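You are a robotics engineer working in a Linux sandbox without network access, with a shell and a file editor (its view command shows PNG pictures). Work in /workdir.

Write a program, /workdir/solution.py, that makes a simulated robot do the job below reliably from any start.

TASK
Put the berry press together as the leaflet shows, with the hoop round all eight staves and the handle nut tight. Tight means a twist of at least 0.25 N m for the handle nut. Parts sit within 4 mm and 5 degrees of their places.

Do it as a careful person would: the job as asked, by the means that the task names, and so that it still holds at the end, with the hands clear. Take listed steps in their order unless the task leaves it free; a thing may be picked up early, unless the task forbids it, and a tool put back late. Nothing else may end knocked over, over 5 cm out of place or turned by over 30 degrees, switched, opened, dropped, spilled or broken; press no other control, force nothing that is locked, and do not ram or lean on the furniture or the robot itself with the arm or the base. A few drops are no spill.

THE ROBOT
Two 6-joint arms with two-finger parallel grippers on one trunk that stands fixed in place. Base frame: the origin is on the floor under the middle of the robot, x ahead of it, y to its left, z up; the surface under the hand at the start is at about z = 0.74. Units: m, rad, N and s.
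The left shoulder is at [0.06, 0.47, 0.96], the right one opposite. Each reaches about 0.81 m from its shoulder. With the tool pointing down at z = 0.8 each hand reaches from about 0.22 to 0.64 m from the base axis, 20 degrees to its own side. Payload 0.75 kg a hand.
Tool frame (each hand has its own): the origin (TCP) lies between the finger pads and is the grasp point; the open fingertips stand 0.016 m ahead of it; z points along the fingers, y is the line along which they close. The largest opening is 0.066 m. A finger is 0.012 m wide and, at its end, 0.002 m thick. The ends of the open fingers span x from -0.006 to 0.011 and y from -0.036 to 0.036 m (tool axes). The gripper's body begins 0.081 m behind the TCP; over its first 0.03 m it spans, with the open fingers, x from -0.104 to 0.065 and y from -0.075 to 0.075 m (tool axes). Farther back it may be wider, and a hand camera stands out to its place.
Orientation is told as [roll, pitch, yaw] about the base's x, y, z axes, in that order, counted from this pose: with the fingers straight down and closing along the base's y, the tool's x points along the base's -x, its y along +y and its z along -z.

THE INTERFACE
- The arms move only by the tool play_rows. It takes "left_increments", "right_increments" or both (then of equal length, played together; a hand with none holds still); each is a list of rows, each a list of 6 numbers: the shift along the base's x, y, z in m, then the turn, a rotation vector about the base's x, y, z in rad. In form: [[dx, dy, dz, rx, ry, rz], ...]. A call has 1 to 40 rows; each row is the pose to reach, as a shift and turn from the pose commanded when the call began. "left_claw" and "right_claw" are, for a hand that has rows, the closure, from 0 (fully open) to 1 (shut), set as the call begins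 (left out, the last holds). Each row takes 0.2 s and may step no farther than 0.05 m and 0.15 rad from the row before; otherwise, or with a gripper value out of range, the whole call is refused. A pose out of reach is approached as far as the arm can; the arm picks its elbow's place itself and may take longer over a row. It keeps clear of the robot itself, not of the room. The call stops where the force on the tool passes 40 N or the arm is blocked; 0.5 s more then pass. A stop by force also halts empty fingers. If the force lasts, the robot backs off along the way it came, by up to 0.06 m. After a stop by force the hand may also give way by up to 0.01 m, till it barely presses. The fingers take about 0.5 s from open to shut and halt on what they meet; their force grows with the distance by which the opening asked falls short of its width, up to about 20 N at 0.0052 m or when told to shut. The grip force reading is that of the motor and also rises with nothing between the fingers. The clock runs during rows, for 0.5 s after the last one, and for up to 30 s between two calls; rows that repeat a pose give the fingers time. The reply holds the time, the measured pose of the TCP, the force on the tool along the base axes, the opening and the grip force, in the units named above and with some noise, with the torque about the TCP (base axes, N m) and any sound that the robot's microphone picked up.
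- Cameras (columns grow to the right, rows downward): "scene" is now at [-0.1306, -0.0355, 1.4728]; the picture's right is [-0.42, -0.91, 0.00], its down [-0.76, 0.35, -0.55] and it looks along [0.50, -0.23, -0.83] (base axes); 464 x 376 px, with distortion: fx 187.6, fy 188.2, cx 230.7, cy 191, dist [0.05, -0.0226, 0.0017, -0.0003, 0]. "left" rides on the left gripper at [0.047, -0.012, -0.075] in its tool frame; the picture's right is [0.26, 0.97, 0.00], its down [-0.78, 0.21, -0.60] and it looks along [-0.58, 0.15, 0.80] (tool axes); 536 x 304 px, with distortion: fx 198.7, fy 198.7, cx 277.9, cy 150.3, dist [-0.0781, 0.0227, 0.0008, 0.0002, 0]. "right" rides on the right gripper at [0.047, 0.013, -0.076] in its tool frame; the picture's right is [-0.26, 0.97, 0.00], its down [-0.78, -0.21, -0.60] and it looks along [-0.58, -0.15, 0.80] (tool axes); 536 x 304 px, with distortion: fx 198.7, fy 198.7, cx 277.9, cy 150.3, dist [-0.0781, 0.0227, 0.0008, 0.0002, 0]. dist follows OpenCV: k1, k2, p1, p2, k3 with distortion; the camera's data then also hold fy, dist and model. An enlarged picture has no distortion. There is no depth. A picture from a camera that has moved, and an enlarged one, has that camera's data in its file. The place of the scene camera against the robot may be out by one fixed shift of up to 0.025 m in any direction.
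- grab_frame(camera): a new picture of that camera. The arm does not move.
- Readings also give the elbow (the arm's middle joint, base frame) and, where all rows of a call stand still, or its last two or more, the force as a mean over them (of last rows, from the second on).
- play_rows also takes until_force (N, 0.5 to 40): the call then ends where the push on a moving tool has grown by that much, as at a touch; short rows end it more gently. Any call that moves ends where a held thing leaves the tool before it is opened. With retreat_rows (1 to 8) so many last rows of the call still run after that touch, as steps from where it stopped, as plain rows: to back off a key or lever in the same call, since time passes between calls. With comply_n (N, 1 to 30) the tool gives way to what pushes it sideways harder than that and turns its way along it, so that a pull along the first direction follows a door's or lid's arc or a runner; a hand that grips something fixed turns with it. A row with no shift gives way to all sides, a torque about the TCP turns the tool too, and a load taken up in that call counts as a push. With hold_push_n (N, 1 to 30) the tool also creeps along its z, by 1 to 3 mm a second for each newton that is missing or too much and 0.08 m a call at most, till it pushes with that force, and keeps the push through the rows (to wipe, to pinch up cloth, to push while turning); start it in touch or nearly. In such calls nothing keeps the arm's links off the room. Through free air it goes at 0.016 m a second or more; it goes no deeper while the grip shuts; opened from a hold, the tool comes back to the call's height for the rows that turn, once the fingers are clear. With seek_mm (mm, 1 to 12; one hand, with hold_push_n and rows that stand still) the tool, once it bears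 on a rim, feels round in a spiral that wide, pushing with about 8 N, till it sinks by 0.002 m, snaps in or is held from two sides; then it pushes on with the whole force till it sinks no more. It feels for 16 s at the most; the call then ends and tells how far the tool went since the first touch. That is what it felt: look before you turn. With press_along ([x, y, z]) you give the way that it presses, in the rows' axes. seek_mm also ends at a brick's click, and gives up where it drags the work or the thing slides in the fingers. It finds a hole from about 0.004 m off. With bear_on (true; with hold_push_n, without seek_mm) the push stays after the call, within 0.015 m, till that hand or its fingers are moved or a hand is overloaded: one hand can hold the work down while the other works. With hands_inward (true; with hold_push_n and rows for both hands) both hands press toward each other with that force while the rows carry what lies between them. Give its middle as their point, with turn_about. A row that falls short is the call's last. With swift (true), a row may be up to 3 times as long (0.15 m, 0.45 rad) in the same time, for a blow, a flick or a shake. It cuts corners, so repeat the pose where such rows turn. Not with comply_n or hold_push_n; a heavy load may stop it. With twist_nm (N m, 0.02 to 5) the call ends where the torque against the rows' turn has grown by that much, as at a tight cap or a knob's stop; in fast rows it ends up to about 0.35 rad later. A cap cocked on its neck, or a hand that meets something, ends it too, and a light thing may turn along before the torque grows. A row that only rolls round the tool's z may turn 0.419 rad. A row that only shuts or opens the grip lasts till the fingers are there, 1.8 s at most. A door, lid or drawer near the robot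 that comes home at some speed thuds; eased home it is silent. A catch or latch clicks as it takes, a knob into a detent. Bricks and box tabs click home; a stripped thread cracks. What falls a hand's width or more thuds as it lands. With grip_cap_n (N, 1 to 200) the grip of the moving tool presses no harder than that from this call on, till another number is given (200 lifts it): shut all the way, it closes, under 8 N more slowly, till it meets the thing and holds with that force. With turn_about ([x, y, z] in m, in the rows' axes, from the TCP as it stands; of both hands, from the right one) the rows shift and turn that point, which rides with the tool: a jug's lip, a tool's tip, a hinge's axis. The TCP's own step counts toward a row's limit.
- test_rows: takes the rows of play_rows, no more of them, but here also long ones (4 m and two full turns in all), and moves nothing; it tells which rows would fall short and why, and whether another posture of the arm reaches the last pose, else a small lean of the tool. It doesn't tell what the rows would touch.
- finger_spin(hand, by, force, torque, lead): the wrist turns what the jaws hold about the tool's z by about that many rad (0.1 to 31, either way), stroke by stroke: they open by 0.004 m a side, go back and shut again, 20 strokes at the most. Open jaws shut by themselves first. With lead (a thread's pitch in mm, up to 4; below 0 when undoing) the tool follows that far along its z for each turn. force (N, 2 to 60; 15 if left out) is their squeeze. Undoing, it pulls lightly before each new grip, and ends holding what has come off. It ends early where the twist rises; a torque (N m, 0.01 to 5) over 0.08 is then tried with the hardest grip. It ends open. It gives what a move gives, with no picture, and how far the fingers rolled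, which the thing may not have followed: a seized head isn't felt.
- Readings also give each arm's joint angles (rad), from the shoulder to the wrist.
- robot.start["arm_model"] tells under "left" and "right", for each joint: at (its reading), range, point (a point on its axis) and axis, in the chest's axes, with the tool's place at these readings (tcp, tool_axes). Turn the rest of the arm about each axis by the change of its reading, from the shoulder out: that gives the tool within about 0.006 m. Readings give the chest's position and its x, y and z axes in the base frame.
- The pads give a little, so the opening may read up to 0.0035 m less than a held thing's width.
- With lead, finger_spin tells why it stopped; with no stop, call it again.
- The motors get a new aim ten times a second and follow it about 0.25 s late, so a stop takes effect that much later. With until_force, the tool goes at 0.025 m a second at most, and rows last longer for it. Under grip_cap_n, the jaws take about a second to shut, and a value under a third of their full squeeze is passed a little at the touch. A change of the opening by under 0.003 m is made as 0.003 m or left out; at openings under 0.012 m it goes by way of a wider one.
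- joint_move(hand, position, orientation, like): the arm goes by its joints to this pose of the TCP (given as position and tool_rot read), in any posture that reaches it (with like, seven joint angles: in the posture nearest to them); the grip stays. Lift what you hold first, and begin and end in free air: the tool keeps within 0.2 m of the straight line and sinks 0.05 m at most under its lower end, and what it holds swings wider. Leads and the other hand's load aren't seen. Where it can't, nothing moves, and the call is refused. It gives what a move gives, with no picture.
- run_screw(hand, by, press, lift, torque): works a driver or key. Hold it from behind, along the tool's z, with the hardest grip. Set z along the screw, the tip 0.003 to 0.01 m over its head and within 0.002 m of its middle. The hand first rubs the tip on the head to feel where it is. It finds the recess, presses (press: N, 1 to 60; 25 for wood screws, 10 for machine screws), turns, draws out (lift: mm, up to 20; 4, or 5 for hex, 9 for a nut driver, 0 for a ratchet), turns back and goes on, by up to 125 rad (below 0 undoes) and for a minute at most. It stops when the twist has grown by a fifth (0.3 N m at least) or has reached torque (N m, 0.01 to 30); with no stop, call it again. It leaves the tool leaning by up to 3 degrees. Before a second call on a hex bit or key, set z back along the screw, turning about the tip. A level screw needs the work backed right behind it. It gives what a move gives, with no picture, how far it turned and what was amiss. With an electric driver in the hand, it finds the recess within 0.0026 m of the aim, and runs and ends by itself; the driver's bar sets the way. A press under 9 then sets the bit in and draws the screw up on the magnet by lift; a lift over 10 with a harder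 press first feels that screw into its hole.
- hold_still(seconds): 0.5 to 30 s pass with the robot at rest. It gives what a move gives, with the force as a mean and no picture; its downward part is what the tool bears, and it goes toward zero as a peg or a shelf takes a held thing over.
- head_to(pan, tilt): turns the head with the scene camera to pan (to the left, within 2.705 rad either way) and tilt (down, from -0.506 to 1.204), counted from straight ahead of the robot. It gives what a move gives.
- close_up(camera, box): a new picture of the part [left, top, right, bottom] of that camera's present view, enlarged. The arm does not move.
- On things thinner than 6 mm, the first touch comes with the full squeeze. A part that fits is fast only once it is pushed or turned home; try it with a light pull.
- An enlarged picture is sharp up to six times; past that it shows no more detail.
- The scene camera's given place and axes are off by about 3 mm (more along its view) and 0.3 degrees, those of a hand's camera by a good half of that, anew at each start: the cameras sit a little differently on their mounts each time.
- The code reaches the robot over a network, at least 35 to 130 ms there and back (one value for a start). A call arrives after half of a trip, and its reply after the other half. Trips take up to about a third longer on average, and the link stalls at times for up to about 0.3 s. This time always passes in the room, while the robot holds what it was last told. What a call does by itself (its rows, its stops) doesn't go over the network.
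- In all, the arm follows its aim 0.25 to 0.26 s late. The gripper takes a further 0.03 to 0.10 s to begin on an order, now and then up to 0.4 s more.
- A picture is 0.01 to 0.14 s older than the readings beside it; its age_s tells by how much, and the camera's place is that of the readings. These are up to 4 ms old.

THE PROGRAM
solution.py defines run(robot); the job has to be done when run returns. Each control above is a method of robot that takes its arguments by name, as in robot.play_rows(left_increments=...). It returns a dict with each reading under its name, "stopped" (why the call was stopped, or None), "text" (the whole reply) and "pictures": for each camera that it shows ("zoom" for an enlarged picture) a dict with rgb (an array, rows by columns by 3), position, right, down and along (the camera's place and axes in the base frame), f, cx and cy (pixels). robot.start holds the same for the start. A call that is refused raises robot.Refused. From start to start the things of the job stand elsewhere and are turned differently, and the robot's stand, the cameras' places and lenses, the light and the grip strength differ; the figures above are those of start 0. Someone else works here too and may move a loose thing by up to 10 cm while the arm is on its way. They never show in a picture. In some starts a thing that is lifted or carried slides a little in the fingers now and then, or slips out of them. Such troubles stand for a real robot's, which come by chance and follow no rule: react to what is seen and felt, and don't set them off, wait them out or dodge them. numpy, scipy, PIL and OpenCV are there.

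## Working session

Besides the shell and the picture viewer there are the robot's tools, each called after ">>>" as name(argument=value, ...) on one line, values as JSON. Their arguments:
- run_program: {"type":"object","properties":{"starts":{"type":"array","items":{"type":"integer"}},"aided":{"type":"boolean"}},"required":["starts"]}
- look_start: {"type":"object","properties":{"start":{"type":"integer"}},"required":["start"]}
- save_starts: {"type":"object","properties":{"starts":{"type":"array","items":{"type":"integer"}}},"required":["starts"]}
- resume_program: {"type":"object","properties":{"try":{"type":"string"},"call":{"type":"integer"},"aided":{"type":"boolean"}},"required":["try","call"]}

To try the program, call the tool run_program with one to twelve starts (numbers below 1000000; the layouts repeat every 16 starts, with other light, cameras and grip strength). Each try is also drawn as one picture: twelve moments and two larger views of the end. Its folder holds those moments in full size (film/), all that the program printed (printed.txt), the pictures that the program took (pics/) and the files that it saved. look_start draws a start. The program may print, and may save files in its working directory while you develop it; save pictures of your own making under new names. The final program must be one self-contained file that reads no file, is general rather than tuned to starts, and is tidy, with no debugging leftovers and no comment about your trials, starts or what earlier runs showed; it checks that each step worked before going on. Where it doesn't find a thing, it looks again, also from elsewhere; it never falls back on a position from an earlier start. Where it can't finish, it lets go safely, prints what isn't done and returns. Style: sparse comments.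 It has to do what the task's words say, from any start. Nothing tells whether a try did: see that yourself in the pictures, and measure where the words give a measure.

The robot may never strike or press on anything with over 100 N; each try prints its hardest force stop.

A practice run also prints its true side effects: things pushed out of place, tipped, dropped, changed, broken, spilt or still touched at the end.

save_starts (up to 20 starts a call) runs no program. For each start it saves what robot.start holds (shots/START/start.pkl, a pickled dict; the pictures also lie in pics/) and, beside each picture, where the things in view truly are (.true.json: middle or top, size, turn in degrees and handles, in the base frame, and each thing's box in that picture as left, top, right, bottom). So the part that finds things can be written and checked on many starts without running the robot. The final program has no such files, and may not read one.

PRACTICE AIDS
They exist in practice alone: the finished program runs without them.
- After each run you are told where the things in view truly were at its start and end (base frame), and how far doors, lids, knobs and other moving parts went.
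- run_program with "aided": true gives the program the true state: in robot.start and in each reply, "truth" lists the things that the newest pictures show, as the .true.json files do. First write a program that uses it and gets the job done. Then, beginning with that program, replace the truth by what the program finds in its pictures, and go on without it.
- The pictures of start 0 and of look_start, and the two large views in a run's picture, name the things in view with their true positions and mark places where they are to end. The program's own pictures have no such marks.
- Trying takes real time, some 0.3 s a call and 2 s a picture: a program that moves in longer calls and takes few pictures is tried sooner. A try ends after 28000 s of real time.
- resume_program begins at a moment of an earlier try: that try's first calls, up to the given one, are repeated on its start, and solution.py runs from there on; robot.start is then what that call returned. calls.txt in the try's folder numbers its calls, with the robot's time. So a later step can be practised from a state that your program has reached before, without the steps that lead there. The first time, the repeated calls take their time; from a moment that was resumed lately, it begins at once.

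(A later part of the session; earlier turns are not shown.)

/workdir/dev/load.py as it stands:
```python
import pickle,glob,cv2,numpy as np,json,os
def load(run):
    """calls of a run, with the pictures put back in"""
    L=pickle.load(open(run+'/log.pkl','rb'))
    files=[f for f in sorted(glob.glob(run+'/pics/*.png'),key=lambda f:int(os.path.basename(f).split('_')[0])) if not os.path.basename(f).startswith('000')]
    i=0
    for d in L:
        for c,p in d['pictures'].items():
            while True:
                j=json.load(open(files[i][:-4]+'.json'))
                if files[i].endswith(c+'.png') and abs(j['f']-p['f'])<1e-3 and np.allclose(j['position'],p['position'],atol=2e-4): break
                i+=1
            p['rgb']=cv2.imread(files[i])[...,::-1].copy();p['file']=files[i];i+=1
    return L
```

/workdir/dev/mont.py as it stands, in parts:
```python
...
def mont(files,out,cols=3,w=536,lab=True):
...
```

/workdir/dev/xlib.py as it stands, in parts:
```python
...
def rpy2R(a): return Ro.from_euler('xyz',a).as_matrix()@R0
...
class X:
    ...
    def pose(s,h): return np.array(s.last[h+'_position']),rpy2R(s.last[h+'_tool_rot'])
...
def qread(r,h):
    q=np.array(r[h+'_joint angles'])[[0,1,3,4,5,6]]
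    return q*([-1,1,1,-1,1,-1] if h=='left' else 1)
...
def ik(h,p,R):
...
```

>>> run_program(starts=[8])

```text
start 8: the program ran to its end; ended at 228 s after 264 calls; force stops 1, the hardest at 52 N; side effects: none; picture: runs/009_start8/film.png
truly, at the start (base frame, m): screw sleeve middle [0.43, -0.005, 0.775], turned 3.0 degrees; oak pressing disc middle [0.341, -0.371, 0.754], turned -172.0 degrees; spacer block middle [0.286, 0.217, 0.749], turned 175.0 degrees; spacer block middle [0.622, 0.051, 0.749], turned -55.0 degrees; thrust head middle [0.509, -0.62, 0.748], turned -142.0 degrees; brass ring middle [0.303, -0.541, 0.744], turned -55.0 degrees; basket stave middle [0.285, 0.11, 0.79], turned 160.0 degrees; basket stave middle [0.631, -0.047, 0.79], turned 167.0 degrees; basket stave middle [0.46, 0.35, 0.79], turned -19.0 degrees; basket stave middle [0.371, 0.073, 0.79], turned -168.0 degrees; basket stave middle [0.369, 0.141, 0.79], turned -96.0 degrees; basket stave middle [0.698, 0.049, 0.79], turned 92.0 degrees; basket stave middle [0.37, 0.249, 0.79], turned -136.0 degrees; basket stave middle [0.414, 0.338, 0.79], turned 89.0 degrees; iron hoop middle [0.521, -0.384, 0.748], turned -122.0 degrees; handle nut middle [0.283, -0.045, 0.752], turned 97.0 degrees
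truly, at the end (base frame, m): screw sleeve middle [0.43, -0.005, 0.775], turned 3.0 degrees; oak pressing disc middle [0.341, -0.371, 0.754], turned -172.0 degrees; spacer block middle [0.286, 0.217, 0.749], turned 175.0 degrees; spacer block middle [0.622, 0.051, 0.749], turned -55.0 degrees; thrust head middle [0.509, -0.62, 0.748], turned -142.0 degrees; brass ring middle [0.303, -0.541, 0.744], turned -55.0 degrees; basket stave middle [0.285, 0.11, 0.79], turned 160.0 degrees; basket stave middle [0.631, -0.047, 0.79], turned 167.0 degrees; basket stave middle [0.46, 0.35, 0.79], turned -19.0 degrees; basket stave middle [0.371, 0.073, 0.79], turned -168.0 degrees; basket stave middle [0.369, 0.141, 0.79], turned -96.0 degrees; basket stave middle [0.698, 0.049, 0.79], turned 92.0 degrees; basket stave middle [0.37, 0.249, 0.79], turned -136.0 degrees; basket stave middle [0.414, 0.338, 0.79], turned 89.0 degrees; iron hoop middle [0.521, -0.384, 0.748], turned -122.0 degrees; handle nut middle [0.283, -0.045, 0.752], turned 97.0 degrees
['clock: 212.0', 'right_position: [0.2987, -0.619, 0.7567]', 'right_tool_rot: [0.022, -0.001, 0.0]', 'right_contact_force: [-2.5, 1.2, 1.9]', 'right_torque: [-0.06, -0.11, 0.02]', 'right_finger_gap: 0.0', 'right_gripper_force: 20.9', "right joints allow a turn about the tool's z of: [3.665, -2.443]", "stopped in row 9 (right hand): the force on the tool changed by as much as was asked; the commanded pose now lies on the row's line, as far along as the tool got"]
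0 [0.2987, -0.6189, 0.7567] [-1.6, 0.4, 1.1]
0.01 [0.2972, -0.6182, 0.7636] [3.4, -2.9, -6.3]
0.01 [0.2967, -0.6177, 0.7726] [0.5, -1.3, -4.2]
['clock: 218.0', 'right_position: [0.3038, -0.6234, 0.7565]', 'right_tool_rot: [-0.011, -0.018, -0.005]', 'right_contact_force: [-2.1, 1.6, 0.1]', 'right_torque: [-0.01, -0.11, 0.04]', 'right_finger_gap: 0.0', 'right_gripper_force: 20.4', "right joints allow a turn about the tool's z of: [3.665, -2.443]", "stopped in row 9 (right hand): the force on the tool changed by as much as was asked; the commanded pose now lies on the row's line, as far along as the tool got"]
0 [0.3037, -0.6234, 0.7566] [-1.2, 0.5, -0.1]
0.01 [0.3018, -0.6221, 0.7629] [2.2, -1.2, -6.3]
0.01 [0.3013, -0.6221, 0.7729] [1.2, -0.7, -6.9]
['clock: 224.3', 'right_position: [0.3034, -0.6249, 0.7571]', 'right_tool_rot: [-0.016, -0.018, -0.005]', 'right_contact_force: [-2.5, 0.0, 1.6]', 'right_torque: [-0.05, -0.11, 0.04]', 'right_finger_gap: 0.0', 'right_gripper_force: 0.0', "right joints allow a turn about the tool's z of: [3.491, -2.443]", 'stops so far: 1, the hardest at 52 N', 'stopped in row 10 (right hand): the force on the tool passed its limit at 52 N (the readings are from after the stop); the commanded pose is now the measured one']
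0 [0.3034, -0.6249, 0.7571] [-2.0, -0.6, 1.3]
0.01 [0.3021, -0.6237, 0.7631] [4.2, -2.7, -5.9]
0.01 [0.303, -0.6235, 0.7737] [4.1, -2.1, -5.8]
```

```bash
cd /workdir/dev; cat > an6.py <<'E'
import pickle,numpy as np
from xlib import *
np.set_printoptions(precision=1,suppress=True,linewidth=220)
L=pickle.load(open('../runs/009_start8/log.pkl','rb'));h='right'
for n in(0,1):
  for j in range(6):
    D=[d for d in L if isinstance(d['tag'],tuple) and d['tag'][:2]==(n,j)]
    E=np.array([ik(h,np.array(d[h+'_position']),rpy2R(d[h+'_tool_rot']))-ik(h,*d['cmd'][h]) for d in D])*1e3
    print(n,j+1,E[:,j],' others range',np.ptp(E,axis=0))
print([ (d['right_position'],d['right_tool_rot']) for d in L if d['tag']=='still'],[(d['right_position'],d['right_tool_rot']) for d in L if d['tag'] in((0,5,0),(1,5,0))])
print(np.diff([d['clock'] for d in L[5:25]]),np.mean([d['real'] for d in L[5:200]]))
E
python3 an6.py
```

```text
0 1 [ -3.   -7.1 -11.6 -15.2 -14.2 -10.   -6.3  -3.5  -4.3  -1.1  -3.3  -3.5  -4.3  -0.3  -1.7  -6.2 -10.2 -13.9 -13.8 -15.4]  others range [15.1  2.6 15.9  6.7 13.1 11.2]
0 2 [-12.4 -17.9 -15.3 -19.9 -25.  -20.7 -14.2 -10.4  -5.   -0.3   4.6   5.8   5.6   1.8   3.2  -1.7  -6.9 -11.8 -17.9 -18.2]  others range [ 4.  30.8  9.4  2.4 10.8  5.4]
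0 3 [ 4.9  0.8 -2.2  3.7  9.5 16.5 19.7 17.2 16.3 14.6 22.9 20.  15.9 17.6 17.1 10.   4.1  5.   2.5  5.6]  others range [ 1.7  8.1 25.1  5.   8.5  2.2]
0 4 [11.  10.3  8.2  7.9  9.1 16.1 16.1 13.6 16.6 15.  17.9 12.4 20.4 15.2 18.7  9.9 10.8  5.4 11.4  5.2]  others range [ 1.5  1.7  9.5 15.2  8.5  6.8]
0 5 [-2.1 -1.5  1.4  2.9  2.1  0.7  2.8  3.4  4.   2.8  3.1  4.9  3.4  3.8  5.8 -1.4 -4.2 -2.8 -2.6  2.3]  others range [ 1.1  1.9  3.4  3.3 10.   1.3]
0 6 [-18.3 -15.3 -18.5 -14.4 -20.2 -12.7  -4.   -3.5   0.7  -7.2  -5.9  -5.7 -12.6  -4.4  -0.6  -8.8 -16.1 -14.  -18.   -9.6]  others range [ 2.   2.4  4.2  4.2  7.7 20.8]
1 1 [ -5.   -4.   -6.1  -7.9 -10.5  -6.1  -1.9   0.8   0.8   0.2   3.4   0.5   2.    2.1   2.6  -1.3  -6.   -9.1 -11.1  -8.6]  others range [14.5  7.  11.9 11.   9.2 13.2]
1 2 [-15.2 -17.6 -16.6 -17.4 -16.8 -10.5  -6.3  -1.6   4.    9.6   8.9  12.   10.7  11.4   9.6   3.5  -0.2  -5.9 -11.  -16.7]  others range [ 2.  29.7  8.6  8.6 16.   6.9]
1 3 [23.3 25.4 21.8 19.3 19.  27.2 27.7 33.  33.7 27.6 31.5 23.8 21.4 26.8 19.8 11.3 11.8 11.4 12.4 12.6]  others range [ 2.2  9.3 22.3  9.8 21.8  8.7]
1 4 [ 3.9  7.2  3.   2.4  9.3 13.8 16.4  7.7 16.1 12.9 18.7 10.7 17.4 12.1 10.   6.3  8.2  4.5  2.   6.4]  others range [ 1.8  2.   8.5 16.7  9.   9.5]
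1 5 [-19.4 -11.2 -18.  -14.  -21.4 -10.   -5.9  -0.   -0.2 -12.   -6.6  -2.9  -4.7  -4.   -8.6 -15.1 -16.1 -12.9  -5.8 -16. ]  others range [ 1.8  2.2  6.2  7.  21.4  5.1]
1 6 [-15.5 -13.2  -8.2 -20.1 -16.7  -7.6  -9.6  -4.1  -9.2  -8.6  -0.4  -7.6  -9.5 -10.   -2.9 -10.2 -14.2 -20.2 -20.6 -11.7]  others range [ 1.3  2.3  3.3  9.4 12.9 20.2]
[([0.417, -0.2529, 1.0019], [0.007, 0.01, 0.0]), ([0.5171, -0.1228, 0.9954], [0.45, -0.396, -0.286])] [([0.417, -0.2523, 1.0018], [0.01, 0.01, -0.002]), ([0.4169, -0.253, 1.0016], [0.007, 0.012, 0.0]), ([0.5182, -0.1227, 0.9956], [0.457, -0.398, -0.294]), ([0.5172, -0.1229, 0.9952], [0.45, -0.396, -0.288])]
[0.7 0.8 0.7 0.9 0.7 0.8 0.8 0.9 0.8 0.7 1.  0.8 0.7 0.8 0.7 0.8 0.8 0.7 1. ] 0.9266197180136656
```

```bash
cd /workdir/dev; cat > an6.py <<'E'
import pickle,numpy as np
from xlib import *
np.set_printoptions(precision=1,suppress=True,linewidth=220)
L=pickle.load(open('../runs/009_start8/log.pkl','rb'));h='right'
for d in L[1:42]+L[163:184]:
    p,R=np.array(d[h+'_position']),rpy2R(d[h+'_tool_rot'])
    print(d['tag'],(ik(h,p,R)-ik(h,*d['cmd'][h]))*1e3,(qread(d,h)-ik(h,p,R))*1e3,(p-d['cmd'][h][0])*1e3,d[h+'_contact_force'])
E
python3 an6.py
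```

```text
None [ 1.  -8.2 20.1  8.9 -3.2 -2.2] [ 0.4  2.5 -2.1  1.1  0.3 -1.3] [-5.  -0.5 -2.5] [8.8, 6.7, 2.4]
(0, 0, 1) [-3.  -8.3 19.8  8.9 -2.9 -2.2] [ 0.4  2.5 -1.8  1.1 -0.  -1.3] [-4.1 -1.9 -2.4] [1.9, 2.0, -1.0]
(0, 0, 2) [-7.1 -8.  19.1  8.9 -2.4 -2.3] [ 0.6  1.3 -1.1  1.1 -0.4 -1.2] [-3.1 -3.4 -2.3] [-0.2, -0.3, -2.9]
(0, 0, 3) [-11.6  -8.4  17.1  12.3   3.8  -4.3] [ 1.1  1.7 -2.1 -0.3  0.3  0.7] [-3.1 -4.8 -1.5] [-6.8, -4.7, -3.3]
(0, 0, 4) [-15.2  -7.6  10.8  11.8   8.4  -3.7] [ 0.7  1.9 -0.8  0.2 -0.2 -1.9] [-1.7 -5.8  0. ] [-6.7, -4.5, -3.9]
(0, 0, 5) [-14.2  -8.7  12.4  10.6   4.   -5.5] [ 0.6  2.  -2.4  1.4  0.1 -2. ] [-1.4 -5.5  0. ] [-3.2, -2.3, -1.6]
(0, 0, 4) [-10.   -8.5  12.1  10.6   4.1  -7.3] [ 0.4  2.8 -2.1  1.4  0.  -2.2] [-2.3 -3.9  0. ] [-2.8, -1.3, -0.9]
(0, 0, 3) [-6.3 -8.   8.7 13.8  8.5 -8.1] [ 0.8  2.3 -0.7  0.2 -0.4 -1.5] [-3.5 -2.1  0.8] [-6.4, -4.0, -3.2]
(0, 0, 2) [ -3.5  -6.9   5.2  13.3  10.2 -11.1] [-0.1  1.2  0.9  0.7 -2.1 -1.4] [-3.6 -0.9  1.4] [-2.6, -1.7, -1.4]
(0, 0, 1) [ -4.3  -8.3   7.4  13.    4.9 -10.9] [-0.3  2.5 -1.3  1.   1.3 -1.7] [-3.  -0.9  1.3] [-2.5, -0.5, -0.7]
(0, 0, 0) [ -1.1  -8.2   7.3  13.    4.9 -11.7] [-1.4  2.5 -3.3  1.   1.2 -0.8] [-3.7  0.2  1.3] [-2.3, -0.1, -1.2]
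(0, 0, -1) [ -3.3  -6.1   4.3  14.9   6.9 -11.2] [-0.2  0.4 -0.3  1.1 -0.8 -1.4] [-3.1 -0.1  1.3] [-1.6, 0.7, -0.8]
(0, 0, -2) [ -3.5  -8.2   6.3  15.    9.3 -13.3] [ 1.   2.5 -2.3  1.   1.8 -1.2] [-3.9 -0.6  1.6] [-4.4, -2.0, -1.6]
(0, 0, -3) [ -4.3  -7.5   5.6  15.    3.5 -13.1] [-0.3  1.8 -1.6  1.  -0.3 -1.4] [-2.6 -0.2  1.5] [3.1, 2.5, 1.2]
(0, 0, -4) [ -0.3  -7.9   6.3  14.2   3.8 -13.1] [-0.2  2.2 -2.2 -0.2  0.3 -1.4] [-3.6  1.   1.5] [-0.4, 0.8, 0.1]
(0, 0, -5) [ -1.7  -7.7   6.   13.3   4.4 -13.4] [ 0.2  2.  -1.9  0.7 -0.3 -1.2] [-3.2  0.3  1.5] [-1.2, 0.4, 0.3]
(0, 0, -4) [ -6.2  -7.8   6.   13.    5.7 -11.9] [ 0.7  2.1 -2.   1.   0.4  1.3] [-2.5 -1.5  1.5] [-0.7, -0.4, -1.0]
(0, 0, -3) [-10.2  -7.8   6.4  15.6   3.8 -10.2] [ 0.7  2.1 -2.4  0.4  0.3 -0.4] [-1.6 -2.4  1.4] [4.4, 1.7, 2.3]
(0, 0, -2) [-13.9  -7.9   6.5  13.8   4.8  -9.6] [-1.6  2.2 -2.5  2.2  1.3 -2.9] [-0.8 -4.1  1.4] [0.0, 0.7, 0.4]
(0, 0, -1) [-13.8  -6.5   3.9  14.3   6.9 -10.6] [ 0.3  0.8  0.1  1.7 -0.8 -2. ] [-0.7 -3.9  1.6] [1.4, -1.0, -0.6]
(0, 0, 0) [-15.4  -7.6   5.5  14.3   6.5 -10.2] [-1.1  1.9 -1.4  1.7 -0.3 -2.4] [-0.6 -4.6  1.6] [3.4, 0.7, 1.6]
(0, 1, 1) [-13.8 -12.4   5.5  14.7   4.8 -10.6] [ 1.3  1.7 -1.5 -0.7 -0.7  0.1] [-0.9 -3.9  3.6] [0.9, 0.5, 1.7]
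(0, 1, 2) [-11.3 -17.9   7.5  13.   -1.5  -9. ] [-1.2  2.1 -1.4  1.   0.6 -1.6] [-0.7 -3.   5.3] [3.0, 0.9, 4.4]
(0, 1, 3) [-12.3 -15.3   6.3  13.1   6.1 -12. ] [-0.3  1.6 -0.2  0.9  0.  -0.6] [-1.5 -3.9  4.6] [0.8, -0.3, 2.1]
(0, 1, 4) [-12.1 -19.9   7.3  13.3   1.  -11.8] [-0.5  1.2 -1.3  0.7  0.1 -0.7] [-1.  -3.5  6.2] [-0.4, -0.9, 2.1]
(0, 1, 5) [-11.4 -25.   13.6  12.6  -2.4 -11.1] [-1.2  1.3 -0.6  1.4 -0.5 -1.4] [-1.9 -3.9  6.6] [1.6, 0.3, 4.0]
(0, 1, 4) [-11.4 -20.7  14.9  12.6  -3.  -11.1] [ 0.8  2.  -1.9  1.4  0.1 -1.5] [-2.  -3.9  4.3] [-1.5, -2.8, 2.3]
(0, 1, 3) [-11.4 -14.2  12.9  12.9   7.8 -11.2] [ 0.9  0.5 -1.9  1.1 -1.7 -1.4] [-3.3 -4.6  2.2] [-7.1, -4.0, -2.6]
(0, 1, 2) [-12.  -10.4  14.9  14.3   1.5 -11.9] [ 1.5  1.7 -1.9 -0.3  1.6 -0.6] [-2.5 -4.1  0. ] [-0.5, -1.8, -1.7]
(0, 1, 1) [-11.1  -5.   14.3  12.6   2.7 -10.8] [ 0.5  1.3 -3.3  1.4  1.4 -1.8] [-2.5 -4.  -2.1] [-0.9, -1.7, -2.0]
(0, 1, 0) [-11.6  -0.3  13.4  13.6   5.6 -11.4] [ 1.1  1.5 -2.3  0.4  0.5 -1.1] [-2.6 -4.1 -3.8] [-4.0, -3.4, -4.1]
(0, 1, -1) [-10.7   4.6  13.1  12.4   2.  -10.4] [ 0.2  1.7 -2.1  1.6  1.1 -2.1] [-1.8 -3.5 -5.8] [3.3, 1.1, -2.5]
(0, 1, -2) [-12.    5.8  12.5  14.3   1.9 -12.8] [ 1.4  2.5 -1.5 -0.3  1.2  0.3] [-1.5 -3.5 -6.1] [4.0, 1.2, -2.3]
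(0, 1, -3) [-11.7   5.6  11.7  13.5   2.5 -11.4] [ 1.1  2.7 -0.7  0.5  0.6 -1.2] [-1.4 -3.5 -5.8] [3.7, 1.9, -3.5]
(0, 1, -4) [-11.3   1.8  14.3  13.7  -0.7 -11. ] [ 0.7  2.5 -3.3  0.3  3.8 -1.5] [-1.6 -3.3 -5. ] [5.9, 2.9, -1.8]
(0, 1, -5) [-11.7   3.2  12.7  13.9   1.  -11.5] [ 1.2  2.1 -1.6  0.1  2.2 -1. ] [-1.4 -3.4 -5.1] [4.3, 2.8, -1.9]
(0, 1, -4) [-12.4  -1.7  11.8  14.9   3.4 -12.3] [ 1.9  0.9 -0.8 -0.9  0.7 -0.3] [-1.8 -3.7 -2.8] [2.9, 0.0, -2.5]
(0, 1, -3) [-11.7  -6.9  11.8  13.8   1.9 -11.5] [ 1.2  1.2 -0.8  0.2  1.2 -1.1] [-1.8 -3.7 -0.6] [2.2, 1.0, -0.5]
(0, 1, -2) [-11.5 -11.8  11.3  13.1   5.1 -11.2] [ 1.   1.1 -1.3 -1.1 -0.9  0.6] [-2.4 -4.1  1.6] [-3.1, -3.1, -1.7]
(0, 1, -1) [-10.  -17.9  12.8  12.8   0.1  -7.6] [ 0.4  2.1 -2.8 -0.8  3.  -2. ] [-2.4 -3.4  3.7] [-2.1, -1.8, 0.4]
(0, 1, 0) [ -9.8 -18.2  11.2  13.1   1.4  -7.4] [ 0.2  2.4 -1.2 -1.1  1.7 -2.1] [-2.4 -3.2  4.3] [-3.6, -1.7, -0.8]
(1, 1, 0) [ -7.1 -16.7  28.3   9.2 -19.   -9. ] [-1.5  2.2 -4.1  1.8  4.  -2.7] [-1.3 -4.4  0.1] [0.1, -1.2, 1.9]
(1, 2, 1) [ -6.7 -16.9  23.3  13.1 -16.2 -12.8] [ 0.   2.5 -3.1  0.9  1.3 -1.8] [-1.3 -3.4  2. ] [0.9, 1.4, 4.3]
(1, 2, 2) [ -7.3 -16.4  25.4  14.2 -19.8 -13.8] [ 0.6  2.  -3.2 -0.2  0.9 -0.9] [-1.1 -3.4  1.2] [0.1, -0.2, 3.5]
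(1, 2, 3) [ -6.8 -14.5  21.8  12.7 -17.4 -12.1] [ 0.1  2.1 -2.5  1.3  0.5 -0.6] [-0.8 -3.1  1.3] [1.7, 2.1, 2.7]
(1, 2, 4) [ -6.6 -13.5  19.3  12.5 -16.9 -10.7] [-0.1  1.  -0.1  1.5 -0.  -2. ] [-0.4 -2.7  1.7] [-0.4, -1.3, 2.5]
(1, 2, 5) [ -6.5 -12.   19.   12.3 -16.7  -9.8] [-0.2  1.6 -1.7  1.8 -0.2 -2.9] [-0.4 -2.6  1. ] [2.3, 0.9, 3.9]
(1, 2, 4) [ -7.2 -12.   27.2  14.2 -12.7 -13.8] [ 0.5  2.5 -3.  -0.1  2.8  1.1] [-2.3 -4.3 -2.8] [-7.0, -5.0, -1.8]
(1, 2, 3) [ -6.9 -10.9  27.7   6.   -8.5  -8.4] [ 0.2  1.4 -3.5  1.   1.6 -1.3] [-2.3 -5.6 -4.1] [-7.2, -8.6, -2.4]
(1, 2, 2) [ -6.6 -10.9  33.   11.6 -11.5 -10. ] [-0.1  1.5 -3.8  0.4  1.6 -1.7] [-3.4 -5.2 -5.9] [-7.9, -6.7, -2.6]
(1, 2, 1) [ -5.9 -11.1  33.7  10.2 -13.7  -9.4] [-0.8  3.6 -4.4  1.9 -0.2 -3.3] [-3.3 -4.9 -5.8] [-2.9, -2.6, -1.2]
(1, 2, 0) [ -6.6  -9.7  27.6  11.9  -5.5 -12.5] [-0.   2.3 -1.3  0.1  0.6 -0.2] [-3.1 -5.  -5.1] [-7.8, -5.8, -1.6]
(1, 2, -1) [ -6.1 -10.6  31.5   4.4 -11.2  -6.7] [-0.6  3.1 -4.3  2.6  3.3 -3. ] [-2.6 -5.5 -5.6] [-2.3, -3.9, -0.4]
(1, 2, -2) [ -6.6  -9.2  23.8  10.5  -2.3 -13.8] [-0.1  1.7 -3.5  1.6  1.4 -0.9] [-2.6 -4.9 -4.2] [-8.4, -5.4, -2.3]
(1, 2, -3) [ -5.1  -9.4  21.4  10.8   1.  -10.7] [-1.6  2.  -2.1  3.2  1.1 -4. ] [-3.2 -4.2 -3.5] [-8.9, -6.9, -3.5]
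(1, 2, -4) [ -6.2  -9.3  26.8   9.6  -5.5 -14. ] [-0.4  1.8 -2.6  1.4  0.6 -0.7] [-2.7 -4.9 -5.1] [-6.8, -7.2, -3.7]
(1, 2, -5) [ -6.9  -9.7  19.8  11.7   2.  -15.4] [ 0.3  4.3 -4.5 -0.7  2.1  0.7] [-2.4 -4.9 -2.8] [-7.0, -6.4, -2.6]
(1, 2, -4) [ -5.7  -8.7  11.3  10.   -5.1 -11.8] [-0.9  3.2 -3.1  1.   0.2 -0.9] [-0.4 -2.7  0.9] [0.3, -0.5, 1.4]
(1, 2, -3) [ -6.1  -8.9  11.8  10.   -8.2 -12.6] [-0.5  1.5 -3.6  1.   1.3 -0.1] [ 0.  -2.6  1.2] [0.5, -0.9, 1.6]
(1, 2, -2) [ -6.1  -8.7  11.4   9.7  -9.6 -12.4] [-0.6  1.2 -3.2  1.4  1.7 -0.3] [ 0.3 -2.4  1.4] [0.2, -1.1, 2.7]
(1, 2, -1) [ -6.1  -9.1  12.4  10.6  -9.8 -10.1] [-0.6  1.7 -2.2  0.4 -0.1 -1.6] [ 0.  -2.4  1.2] [3.5, 1.6, 3.3]
(1, 2, 0) [-5.4 -7.6 12.6  8.1 -8.7 -7. ] [-1.2  0.2 -0.3  0.9 -1.2 -2.7] [-0.1 -2.5  0.2] [3.5, 1.0, 3.0]
```

```bash
cd /workdir
cd dev; python3 - <<'E'
from load import load;from mont import mont
L=load('../runs/008_start8')
F=[d['pictures']['zoom']['file'] for d in L if d['tag'] in('iron hoop','oak pressing disc','thrust head','brass ring','handle nut')]
F+=['../runs/004_start2/pics/%03d_zoom.png'%i for i in(3,6,10,13)]
print(F);mont(F,'../pics/m.png',4,480)
E
```

```text
['../runs/008_start8/pics/086_zoom.png', '../runs/008_start8/pics/093_zoom.png', '../runs/008_start8/pics/100_zoom.png', '../runs/008_start8/pics/107_zoom.png', '../runs/008_start8/pics/114_zoom.png', '../runs/008_start8/pics/121_zoom.png', '../runs/008_start8/pics/128_zoom.png', '../runs/008_start8/pics/135_zoom.png', '../runs/008_start8/pics/142_zoom.png', '../runs/008_start8/pics/149_zoom.png', '../runs/004_start2/pics/003_zoom.png', '../runs/004_start2/pics/006_zoom.png', '../runs/004_start2/pics/010_zoom.png', '../runs/004_start2/pics/013_zoom.png']
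```

View /workdir/pics/m.png

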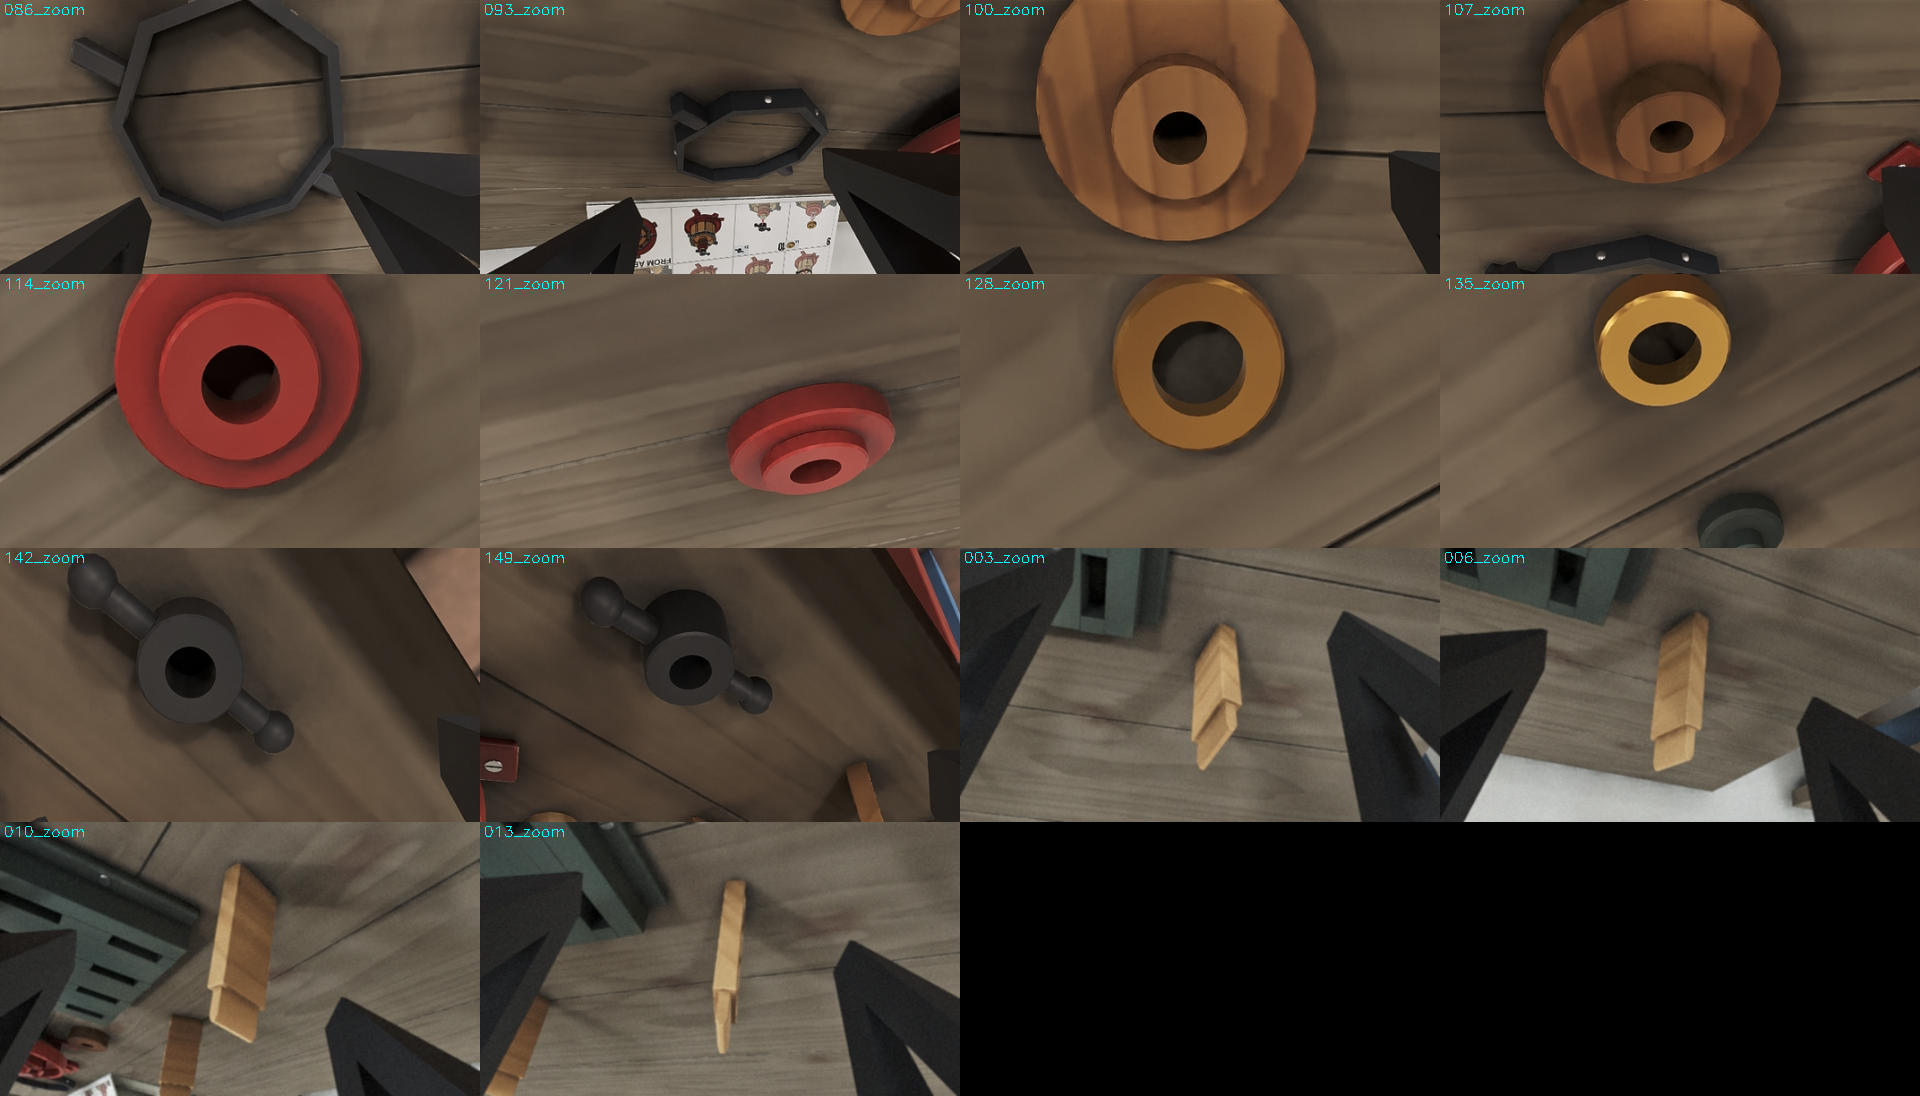

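```bash
mkdir -p /workdir/src; cd /workdir/src; cat > a_geom.py <<'E'
"""Assembles the berry press: looks, picks, carries and fits each part in the leaflet's order."""
import itertools

import cv2
import numpy as np
from scipy import ndimage
from scipy.optimize import least_squares
from scipy.spatial import ConvexHull
from scipy.spatial.transform import Rotation

MM, DEG = 1e-3, np.pi / 180
TABLE = 0.74
X, Y, Z = np.eye(3)


class Trouble(Exception):
    """A step did not work as planned."""


# ---------------------------------------------------------------- poses

def norm(v):
    return np.linalg.norm(v, axis=-1)


def unit(v):
    return v / (norm(v)[..., None] + 1e-12)


def dot(a, b):
    return (a * b).sum(-1)


def wrap(a, period=2 * np.pi):
    return (a + period / 2) % period - period / 2


def rot(vector):
    return Rotation.from_rotvec(vector).as_matrix()


def rotvec(R):
    return Rotation.from_matrix(R[..., :3, :3]).as_rotvec()


def pose(p=(0, 0, 0), R=None):
    p, R = np.asarray(p, float), np.eye(3) if R is None else R
    T = np.zeros(np.broadcast_shapes(p.shape[:-1], R.shape[:-2]) + (4, 4))
    T[..., :3, :3], T[..., :3, 3], T[..., 3, 3] = R, p, 1
    return T


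def spin(axis, angle):
    return pose(R=rot(np.multiply.outer(angle, axis)))


def inv(T):
    return np.linalg.inv(T)


def apply(T, points):
    return points @ np.swapaxes(T[..., :3, :3], -1, -2) + T[..., None, :3, 3]


def nudged(T, x):
    """T shifted by x[:3] and turned about its origin by x[3:], in the outer axes."""
    return pose(T[..., :3, 3] + x[..., :3], rot(x[..., 3:]) @ T[..., :3, :3])


def offset(T, ref):
    """The inverse of nudged."""
    return np.concatenate([T[..., :3, 3] - ref[..., :3, 3], rotvec(T @ inv(ref))], -1)


def raised(T, height):
    return pose(Z * height) @ T


def heading(T):
    return np.arctan2(T[..., 1, 0], T[..., 0, 0])


# ---------------------------------------------------------------- shapes (sizes in mm)

def slab(x0, x1, y0, y1, z0, z1):
    return np.array(list(itertools.product((x0, x1), (y0, y1), (z0, z1))), float)


def box(x, y, z0, z1):
    return slab(-x, x, -y, y, z0, z1)


def circle(r, z, n=None):
    n = n or 8 * int(2.5 + r / 12)
    a = (np.arange(n) + 0.5) * 2 * np.pi / n
    return np.c_[r * np.cos(a), r * np.sin(a), np.full(n, z)]


def drum(r, z0, z1):
    return np.r_[circle(r, z0), circle(r, z1)]


def ball(r, centre):
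    return np.vstack([circle(r * np.cos(a), r * np.sin(a), 16) for a in np.linspace(-1.4, 1.4, 9)]) + centre


def around(points, n):
    return [apply(spin(Z, k * 2 * np.pi / n), points) for k in range(n)]


class Shape:
    """A union of convex pieces, with points sampled along its edges and bores."""

    def __init__(self, pieces, bores=(), step=3 * MM):
        self.pieces = [p * MM for p in pieces]
        self.planes, rows = [], []
        for corners in self.pieces:
            hull = ConvexHull(corners)
            faces = hull.equations
            self.planes.append(np.unique(faces.round(7), axis=0))
            for i, k in np.argwhere(hull.neighbors > np.arange(len(faces))[:, None]):
                n1, n2 = faces[i, :3], faces[hull.neighbors[i, k], :3]
                if n1 @ n2 < 0.9999:
                    a, b = corners[np.delete(hull.simplices[i], k)]
                    n = max(1, round(norm(b - a) / step))
                    rows += [np.r_[a + (b - a) * (m + 0.5) / n, unit(b - a), n1, n2] for m in range(n)]
        for r, z, side in bores:
            for p in circle(r * MM, z * MM, max(20, int(6.3 * r * MM / step))):
                inward = -unit(p * [1, 1, 0])
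                rows.append(np.r_[p, np.cross(Z, inward), side * Z, unit(inward - 3 * side * Z)])
        rows = np.array(rows)
        rows = rows[self.distance(rows[:, :3]) > -0.2 * MM]
        self.points, self.tangents, self.n1, self.n2 = np.split(rows, 4, axis=1)
        corners = np.vstack(self.pieces)
        self.corners = corners[ConvexHull(corners).vertices]
        self.centre = (corners.min(0) + corners.max(0)) / 2
        self.radius = norm(corners - self.centre).max()

    def distance(self, points):
        """Signed distance, a little short near corners."""
        return np.min([(points @ f[:, :3].T + f[:, 3]).max(-1) for f in self.planes], axis=0)

    def hides(self, eye, points, grow=0.0):
        """Which of the lines from the eye to the points pass through the shape."""
        hit = np.zeros(len(points), bool)
        for f in self.planes:
            a, b = f[:, :3] @ eye + f[:, 3] - grow, (points - eye) @ f[:, :3].T
            t = -a / np.where(np.abs(b) < 1e-12, 1e-12, b)
            hit |= np.where(b < 0, t, 0).max(1).clip(0) < np.where(b >= 0, t, 1).min(1).clip(None, 1)
        return hit

    def edges(self, eye):
        """Visible edge points, their outward directions, and which lie on the outline or border a face."""
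        ray = unit(eye - self.points)
        d1, d2 = dot(self.n1, ray), dot(self.n2, ray)
        smooth = dot(self.n1, self.n2) > 0.9
        keep = np.where(smooth, d1 * d2 < 0, np.maximum(d1, d2) > 0.03)
        keep[keep] = ~self.hides(eye, self.points[keep], -0.15 * MM)
        points, ray, n1, n2 = self.points[keep], ray[keep], self.n1[keep], self.n2[keep]
        first = (d1[keep] > 0) & ((d2[keep] <= 0) | (n1[:, 2] >= n2[:, 2]))
        face, other = np.where(first[:, None], n1, n2), np.where(first[:, None], n2, n1)
        out = unit(np.cross(self.tangents[keep], ray))
        out *= np.sign(dot(out, other - face * dot(face, other)[:, None]) + 1e-9)[:, None]
        mean = n1 + n2
        out = np.where(smooth[keep, None], unit(mean - ray * dot(mean, ray)[:, None]), out)
        outline = ~self.hides(eye, points + out * 1.5 * MM - ray * 0.3)
        return points, out, outline, face


def stave_shape(body=84, foot=2, lean=1.5, half=3, wide=16.5, top=1, taper=6, wide_top=15.5):
    return Shape([np.r_[box(6, 18.5, foot, body), box(6 - lean, 18.5 - lean, 0, 0)],
                  np.r_[box(half, wide, body - 1, 100 - taper), box(top, wide_top, 100, 100)]])


def turned_shape(r, height, hub=None, plate=None, bore=8.7):
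    pieces = [drum(r, 0, plate), drum(hub, plate - 1, height)] if hub else [drum(r, 0, height)]
    return Shape(pieces, [(bore, height, 1), (bore, 0, -1)], step=(2 + r / 40) * MM)


def hoop_shape(inner=62, outer=68, lug=6, reach=96, low=2, high=14):
    t = np.tan(np.pi / 8)
    side = np.array([(r, s * r * t, z) for r in (inner, outer) for s in (-1, 1) for z in (0, 16)])
    return Shape(around(side, 8) + around(slab(outer - 1, reach, -lug, lug, low, high), 2), step=5 * MM)


def nut_shape(hub=17, arm=5, knob=8, at=39, level=12, bore=8.3):
    bar = drum(arm, -at, at)[:, [2, 0, 1]] + Z * level
    return Shape([drum(hub, 0, 24), bar, ball(knob, (at, 0, level)), ball(knob, (-at, 0, level))],
                 [(bore, 24, 1), (bore, 0, -1)], step=2.5 * MM)


def base_shape():
    screw = np.r_[drum(8, 50, 203), circle(5, 211, 24)]
    return Shape([drum(97.1, 33.1, 52.4), screw, slab(-128, -90, -15.3, 15.3, 32, 38.7)]
                 + around(slab(47.5, 68.4, -22, 22, 50, 57.8), 8) + around(slab(60, 112, -14.2, 14.2, 0, 5), 3),
                 [(91.7, 52.4, 1)], step=6 * MM)
E
cat > /workdir/dev/col.py <<'E'
import sys;sys.path[:0]=['/workdir/dev','/workdir/src']
from a_geom import *
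from load import load
import pickle,glob
SH={'basket stave':(stave_shape(),.05),'screw sleeve':(turned_shape(17,70),.035),'oak pressing disc':(turned_shape(48,28,21,12),.014),'spacer block':(turned_shape(27,18),.009),
 'thrust head':(turned_shape(28,16,18,9),.008),'brass ring':(turned_shape(16,8),.004),'iron hoop':(hoop_shape(),.008),'handle nut':(nut_shape(),.012)}
def runs(): return [glob.glob('/workdir/runs/00[56]_start%d'%s)[0] for s in range(16)]
if __name__=='__main__':
    L=load(runs()[0]);print([ (d['name'],d['tag'],len(d.get('truth',[]))) for d in L]);print(L[3]['truth'][6:9])
    L=load(runs()[10]);print([t for t in L[3]['truth'] if t['centre'][2]<0.78 and 'stave' in t['name']])
E
cd /workdir/dev; time python3 col.py
```

```text
[('play_rows', None, 16), ('play_rows', None, 16), ('head_to', None, 16), ('grab_frame', None, 16), ('close_up', None, 16), ('close_up', None, 16), ('close_up', None, 16), ('close_up', None, 16), ('close_up', None, 16), ('close_up', None, 16), ('close_up', None, 16), ('close_up', None, 16), ('close_up', None, 16), ('close_up', None, 16), ('close_up', None, 16), ('close_up', None, 16), ('close_up', None, 16), ('close_up', 'base', 16)]
[{'name': 'basket stave', 'centre': [0.384, -0.082, 0.79], 'size': [0.012, 0.037, 0.1], 'yaw': 66.0, 'tilt': 0, 'foot_top_z': [0.74, 0.84]}, {'name': 'basket stave', 'centre': [0.398, 0.206, 0.79], 'size': [0.012, 0.037, 0.1], 'yaw': -57.0, 'tilt': 0, 'foot_top_z': [0.74, 0.84]}, {'name': 'basket stave', 'centre': [0.367, -0.216, 0.79], 'size': [0.012, 0.037, 0.1], 'yaw': 101.0, 'tilt': 0, 'foot_top_z': [0.74, 0.84]}]
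[{'name': 'basket stave', 'centre': [0.613, 0.149, 0.758], 'size': [0.012, 0.037, 0.1], 'yaw': 64.0, 'tilt': 90, 'foot_top_z': [0.74, 0.777]}]
real	0m1.611s
user	0m1.301s
sys	0m0.214s
```

```bash
cd /workdir/dev; cat > col2.py <<'E'
from col import *
from scipy.optimize import minimize
def tpose(t):
    sh,h=SH[t['name']];T=pose(t['centre'],rot(Z*t['yaw']*DEG))
    if t['tilt']>45: return None
    T[2,3]=TABLE;return T
def proj(p,P,x):
    R=rot(x[3:])@np.array([p['right'],p['down'],p['along']]).T;Yc=(P-p['position']-x[:3])@R
    return Yc[:,:2]/Yc[:,2:]*p['f']+[p['cx'],p['cy']]
def mask(p,sh,T,x):
    m=np.zeros(p['rgb'].shape[:2],np.uint8)
    for c in sh.pieces: cv2.fillConvexPoly(m,cv2.convexHull((proj(p,apply(T,c),x)*16).astype(np.int32)),1,shift=4)
    return m
def feat(p,s=1):
    im=cv2.GaussianBlur(p['rgb'].astype(np.float32),(0,0),s)+6;l=np.log(im)
    return np.dstack([np.log(im.mean(2)),l[...,0]-l[...,1],l[...,1]-l[...,2]])
OUT={};CAM={}
for s,r in enumerate(runs()):
    L=load(r);Tr=L[3]['truth'];P3=[d['pictures']['zoom'] for d in L[4:7]];P6=[d['pictures']['zoom'] for d in L[7:17]]
    pts=[];sg=[]
    for t in Tr:
        T=tpose(t)
        if T is None or t['name'] in('spacer block','handle nut'): continue
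        e=apply(inv(T),P3[0]['position'][None])[0];P,o,ol,_=SH[t['name']][0].edges(e);P,o=P[ol][::2],o[ol][::2];k=-1 if 'hoop' in t['name'] else 1
        pts+=[apply(T,P-o*.002),apply(T,P+o*.002)];sg+=[np.full(len(P),k),np.full(len(P),-k)]
    pts=np.vstack(pts);sg=np.concatenate(sg);x=np.zeros(6)
    for blur in(8,4,2,1):
        F=[np.clip(feat(p,blur)[...,1:].sum(2),-1,1.0) for p in P3]
        def cost(x):
            c=0
            for p,f in zip(P3,F):
                u=proj(p,pts,x*[1e-3,1e-3,1e-3,1e-3,1e-3,1e-3]);c-=(ndimage.map_coordinates(f,u.T[::-1],order=1,mode='nearest')*sg).sum()
            return c/100+1e-4*(x[3:]**2).sum()
        if blur==8: x=min((np.array([a,b,0,0,0,0.]) for a in range(-24,25,6) for b in range(-24,25,6)),key=cost)
        x=minimize(cost,x,method='Powell',options=dict(xtol=.05,ftol=1e-4)).x
    print(s,x.round(1));x=x*1e-3;CAM[s]=x
    D={}
    for p in P6:
        f=feat(p);M=[(t['name'],mask(p,SH[t['name']][0],tpose(t),x)) for t in Tr if tpose(t) is not None];al=sum(m for n,m in M)
        near=cv2.dilate((al>0).astype(np.uint8),np.ones((41,41)))&~cv2.dilate((al>0).astype(np.uint8),np.ones((7,7)))
        if near.any(): D.setdefault('table',[]).append(f[near>0][::20])
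        for n,m in M: D.setdefault(n,[]).append(f[(cv2.erode(m,np.ones((5,5)))>0)&(al==1)][::3])
    OUT[s]={n:np.vstack(v) for n,v in D.items()}
pickle.dump((OUT,CAM),open('col.pkl','wb'))
np.set_printoptions(precision=2,suppress=True,linewidth=220)
for s in OUT:
    t=np.median(OUT[s]['table'],0);print(s,t,*[np.median(OUT[s][n],0)-t for n in SH])
E
time python3 col2.py
```

```text
0 [ 6.3  8.9 -2.9  8.9 -2.8  4.2]
1 [18.6 -2.5 -1.1  9.4 -0.6  4. ]
2 [-13.1  -9.   -8.8   0.9 -13.9  -0.8]
3 [ 7.8 -1.2 -4.   4.1 -3.6 -1.3]
4 [-1.1 16.3  4.1 -0.   2.4 -1. ]
5 [14.2  6.7 -9.9 -3.7 -5.5  0.8]
6 [ 24.7 -11.4  -0.8  -1.9   0.2   3. ]
7 [  0.8 -13.   -0.2   3.9  -0.3  -4.1]
8 [-14.9 -14.8  -3.5   0.1  -4.6  -4.6]
9 [-15.6 -17.5  -5.3  -1.8  -7.2   4. ]
10 [-20.7  16.2  -3.   -3.9  -0.3   3.9]
11 [-11.1 -22.6  -4.2   5.8  -4.7   2.2]
12 [  0.2  20.1  -5.5  -2.7   3.7 -10.7]
13 [ -4.9  13.   -9.6  -1.3 -11.4   3.9]
14 [-11.6 -14.1  -8.7   1.3  -1.   -1. ]
15 [ 4.3  5.   0.4 10.8 -3.4  1.9]
0 [4.77 0.17 0.23] [0.21 0.07 0.18] [0.19 0.09 0.18] [0.17 0.13 0.22] [-0.24  0.26  0.14] [-0.03  0.64 -0.07] [0.26 0.01 0.38] [-0.8  -0.1  -0.15] [-0.76 -0.1  -0.15]
1 [4.58 0.21 0.25] [0.37 0.08 0.18] [0.35 0.09 0.19] [0.24 0.17 0.22] [-0.07  0.26  0.13] [ 0.05  0.68 -0.08] [0.42 0.02 0.4 ] [-0.52 -0.11 -0.17] [-0.56 -0.11 -0.17]
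2 [4.29 0.09 0.11] [0.56 0.15 0.22] [0.33 0.18 0.22] [0.29 0.22 0.25] [-0.12  0.25  0.09] [ 0.01  0.71 -0.07] [0.47 0.14 0.49] [-0.53 -0.1  -0.15] [-0.34 -0.1  -0.15]
3 [4.33 0.17 0.2 ] [0.44 0.13 0.2 ] [0.46 0.12 0.21] [0.27 0.21 0.24] [-0.15  0.26  0.09] [-0.05  0.68 -0.08] [0.48 0.08 0.46] [-0.51 -0.12 -0.17] [-0.36 -0.12 -0.16]
4 [4.62 0.16 0.23] [0.31 0.11 0.2 ] [0.17 0.13 0.17] [0.01 0.22 0.21] [-0.2   0.28  0.12] [-0.08  0.67 -0.09] [0.39 0.01 0.37] [-0.64 -0.13 -0.2 ] [-0.38 -0.13 -0.2 ]
5 [4.39 0.18 0.22] [0.51 0.11 0.21] [0.43 0.13 0.22] [-0.02  0.24  0.18] [-0.11  0.27  0.08] [ 0.05  0.72 -0.08] [0.42 0.1  0.45] [-0.55 -0.1  -0.15] [-0.26 -0.12 -0.17]
6 [4.33 0.16 0.25] [0.37 0.17 0.24] [0.29 0.15 0.22] [0.23 0.22 0.23] [-0.11  0.28  0.11] [ 0.02  0.75 -0.08] [0.39 0.11 0.45] [-0.54 -0.09 -0.15] [-0.45 -0.1  -0.16]
7 [4.81 0.13 0.18] [0.44 0.05 0.16] [0.25 0.15 0.21] [-0.06  0.23  0.22] [-0.14  0.26  0.14] [-0.02  0.66 -0.08] [0.39 0.02 0.4 ] [-0.64 -0.12 -0.18] [-0.42 -0.11 -0.16]
8 [4.57 0.13 0.19] [0.57 0.03 0.13] [0.66 0.01 0.11] [0.08 0.24 0.24] [-0.11  0.28  0.13] [ 0.06  0.68 -0.09] [0.43 0.09 0.45] [-0.54 -0.12 -0.19] [-0.26 -0.1  -0.16]
9 [4.04 0.13 0.21] [0.57 0.13 0.23] [0.6  0.11 0.22] [0.31 0.22 0.26] [-0.2   0.26  0.09] [-0.11  0.7  -0.08] [0.46 0.11 0.48] [-0.72 -0.1  -0.16] [-0.28 -0.11 -0.17]
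10 [4.51 0.15 0.24] [0.58 0.05 0.17] [0.36 0.14 0.2 ] [0.09 0.23 0.21] [-0.16  0.27  0.08] [ 0.12  0.7  -0.09] [0.46 0.03 0.4 ] [-0.65 -0.13 -0.18] [-0.28 -0.12 -0.18]
11 [4.36 0.16 0.2 ] [0.44 0.14 0.2 ] [0.39 0.16 0.21] [0.25 0.22 0.25] [-0.23  0.25  0.09] [ 0.02  0.72 -0.08] [0.42 0.1  0.47] [-0.54 -0.11 -0.17] [-0.42 -0.11 -0.16]
12 [4.64 0.14 0.24] [0.51 0.1  0.19] [0.42 0.12 0.18] [0.26 0.21 0.23] [-0.14  0.26  0.09] [-0.19  0.61 -0.1 ] [0.4  0.08 0.42] [-0.7  -0.12 -0.17] [-0.43 -0.11 -0.16]
13 [4.43 0.16 0.19] [0.48 0.09 0.17] [0.24 0.17 0.2 ] [0.24 0.22 0.24] [-0.24  0.27  0.09] [-0.04  0.71 -0.09] [0.4  0.07 0.43] [-0.6  -0.12 -0.17] [-0.49 -0.1  -0.15]
14 [4.61 0.18 0.19] [0.57 0.02 0.15] [0.46 0.07 0.18] [0.2  0.19 0.22] [-0.19  0.27  0.11] [-0.    0.69 -0.07] [0.43 0.03 0.42] [-0.57 -0.11 -0.17] [-0.42 -0.13 -0.19]
15 [4.6  0.11 0.14] [0.34 0.13 0.22] [0.46 0.09 0.21] [0.21 0.19 0.24] [-0.18  0.27  0.13] [-0.03  0.71 -0.06] [0.35 0.07 0.45] [-0.66 -0.12 -0.17] [-0.38 -0.12 -0.17]
real	0m11.732s
user	0m11.098s
sys	0m0.545s
```

```bash
cd /workdir/dev; python3 - <<'E'
import pickle,numpy as np,cv2
OUT,CAM=pickle.load(open('col.pkl','rb'))
cols={'table':(128,128,128),'basket stave':(0,200,255),'screw sleeve':(0,255,255),'oak pressing disc':(0,100,255),'spacer block':(255,0,255),'thrust head':(0,0,255),'brass ring':(0,255,0),'iron hoop':(255,100,0),'handle nut':(255,255,0)}
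im=np.zeros((800,1600,3),np.uint8);rng=np.random.default_rng(0)
for n,c in cols.items():
    F=np.vstack([OUT[s][n]-np.median(OUT[s]['table'],0) for s in OUT]);print(n,np.percentile(F,[5,50,95],axis=0).T.round(2).tolist())
    F=F[rng.integers(len(F),size=6000 if n=='table' else 2500)]
    for k,(i,j,sx,sy) in enumerate(((1,2,550,650),(0,2,250,650))):
        u=np.clip((F[:,i]*sx+(220 if k==0 else 450)).astype(int),0,799)+800*k;v=np.clip((560-F[:,j]*sy).astype(int),0,799);im[v,u]=c
for k,x0 in enumerate((220,1250)): cv2.line(im,(x0,0),(x0,799),(70,70,70))
cv2.line(im,(0,560),(1599,560),(70,70,70))
cv2.imwrite('../pics/m.png',cv2.dilate(im,np.ones((2,2))))
E
```

```text
table [[-0.57, 0.0, 0.29], [-0.08, 0.0, 0.07], [-0.07, 0.0, 0.03]]
basket stave [[-0.13, 0.46, 0.75], [-0.02, 0.11, 0.22], [0.07, 0.2, 0.26]]
screw sleeve [[-0.43, 0.4, 0.74], [-0.02, 0.11, 0.22], [0.07, 0.2, 0.26]]
oak pressing disc [[-0.56, 0.17, 0.43], [0.12, 0.22, 0.27], [0.14, 0.23, 0.28]]
spacer block [[-1.03, -0.17, 0.01], [0.13, 0.26, 0.3], [0.03, 0.1, 0.17]]
thrust head [[-0.94, -0.01, 0.23], [0.54, 0.7, 0.85], [-0.12, -0.08, -0.02]]
brass ring [[-0.79, 0.39, 0.58], [-0.04, 0.08, 0.19], [-0.02, 0.43, 0.57]]
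iron hoop [[-1.04, -0.59, -0.12], [-0.15, -0.11, -0.06], [-0.23, -0.17, -0.11]]
handle nut [[-1.3, -0.41, -0.13], [-0.14, -0.11, -0.06], [-0.22, -0.16, -0.12]]
```

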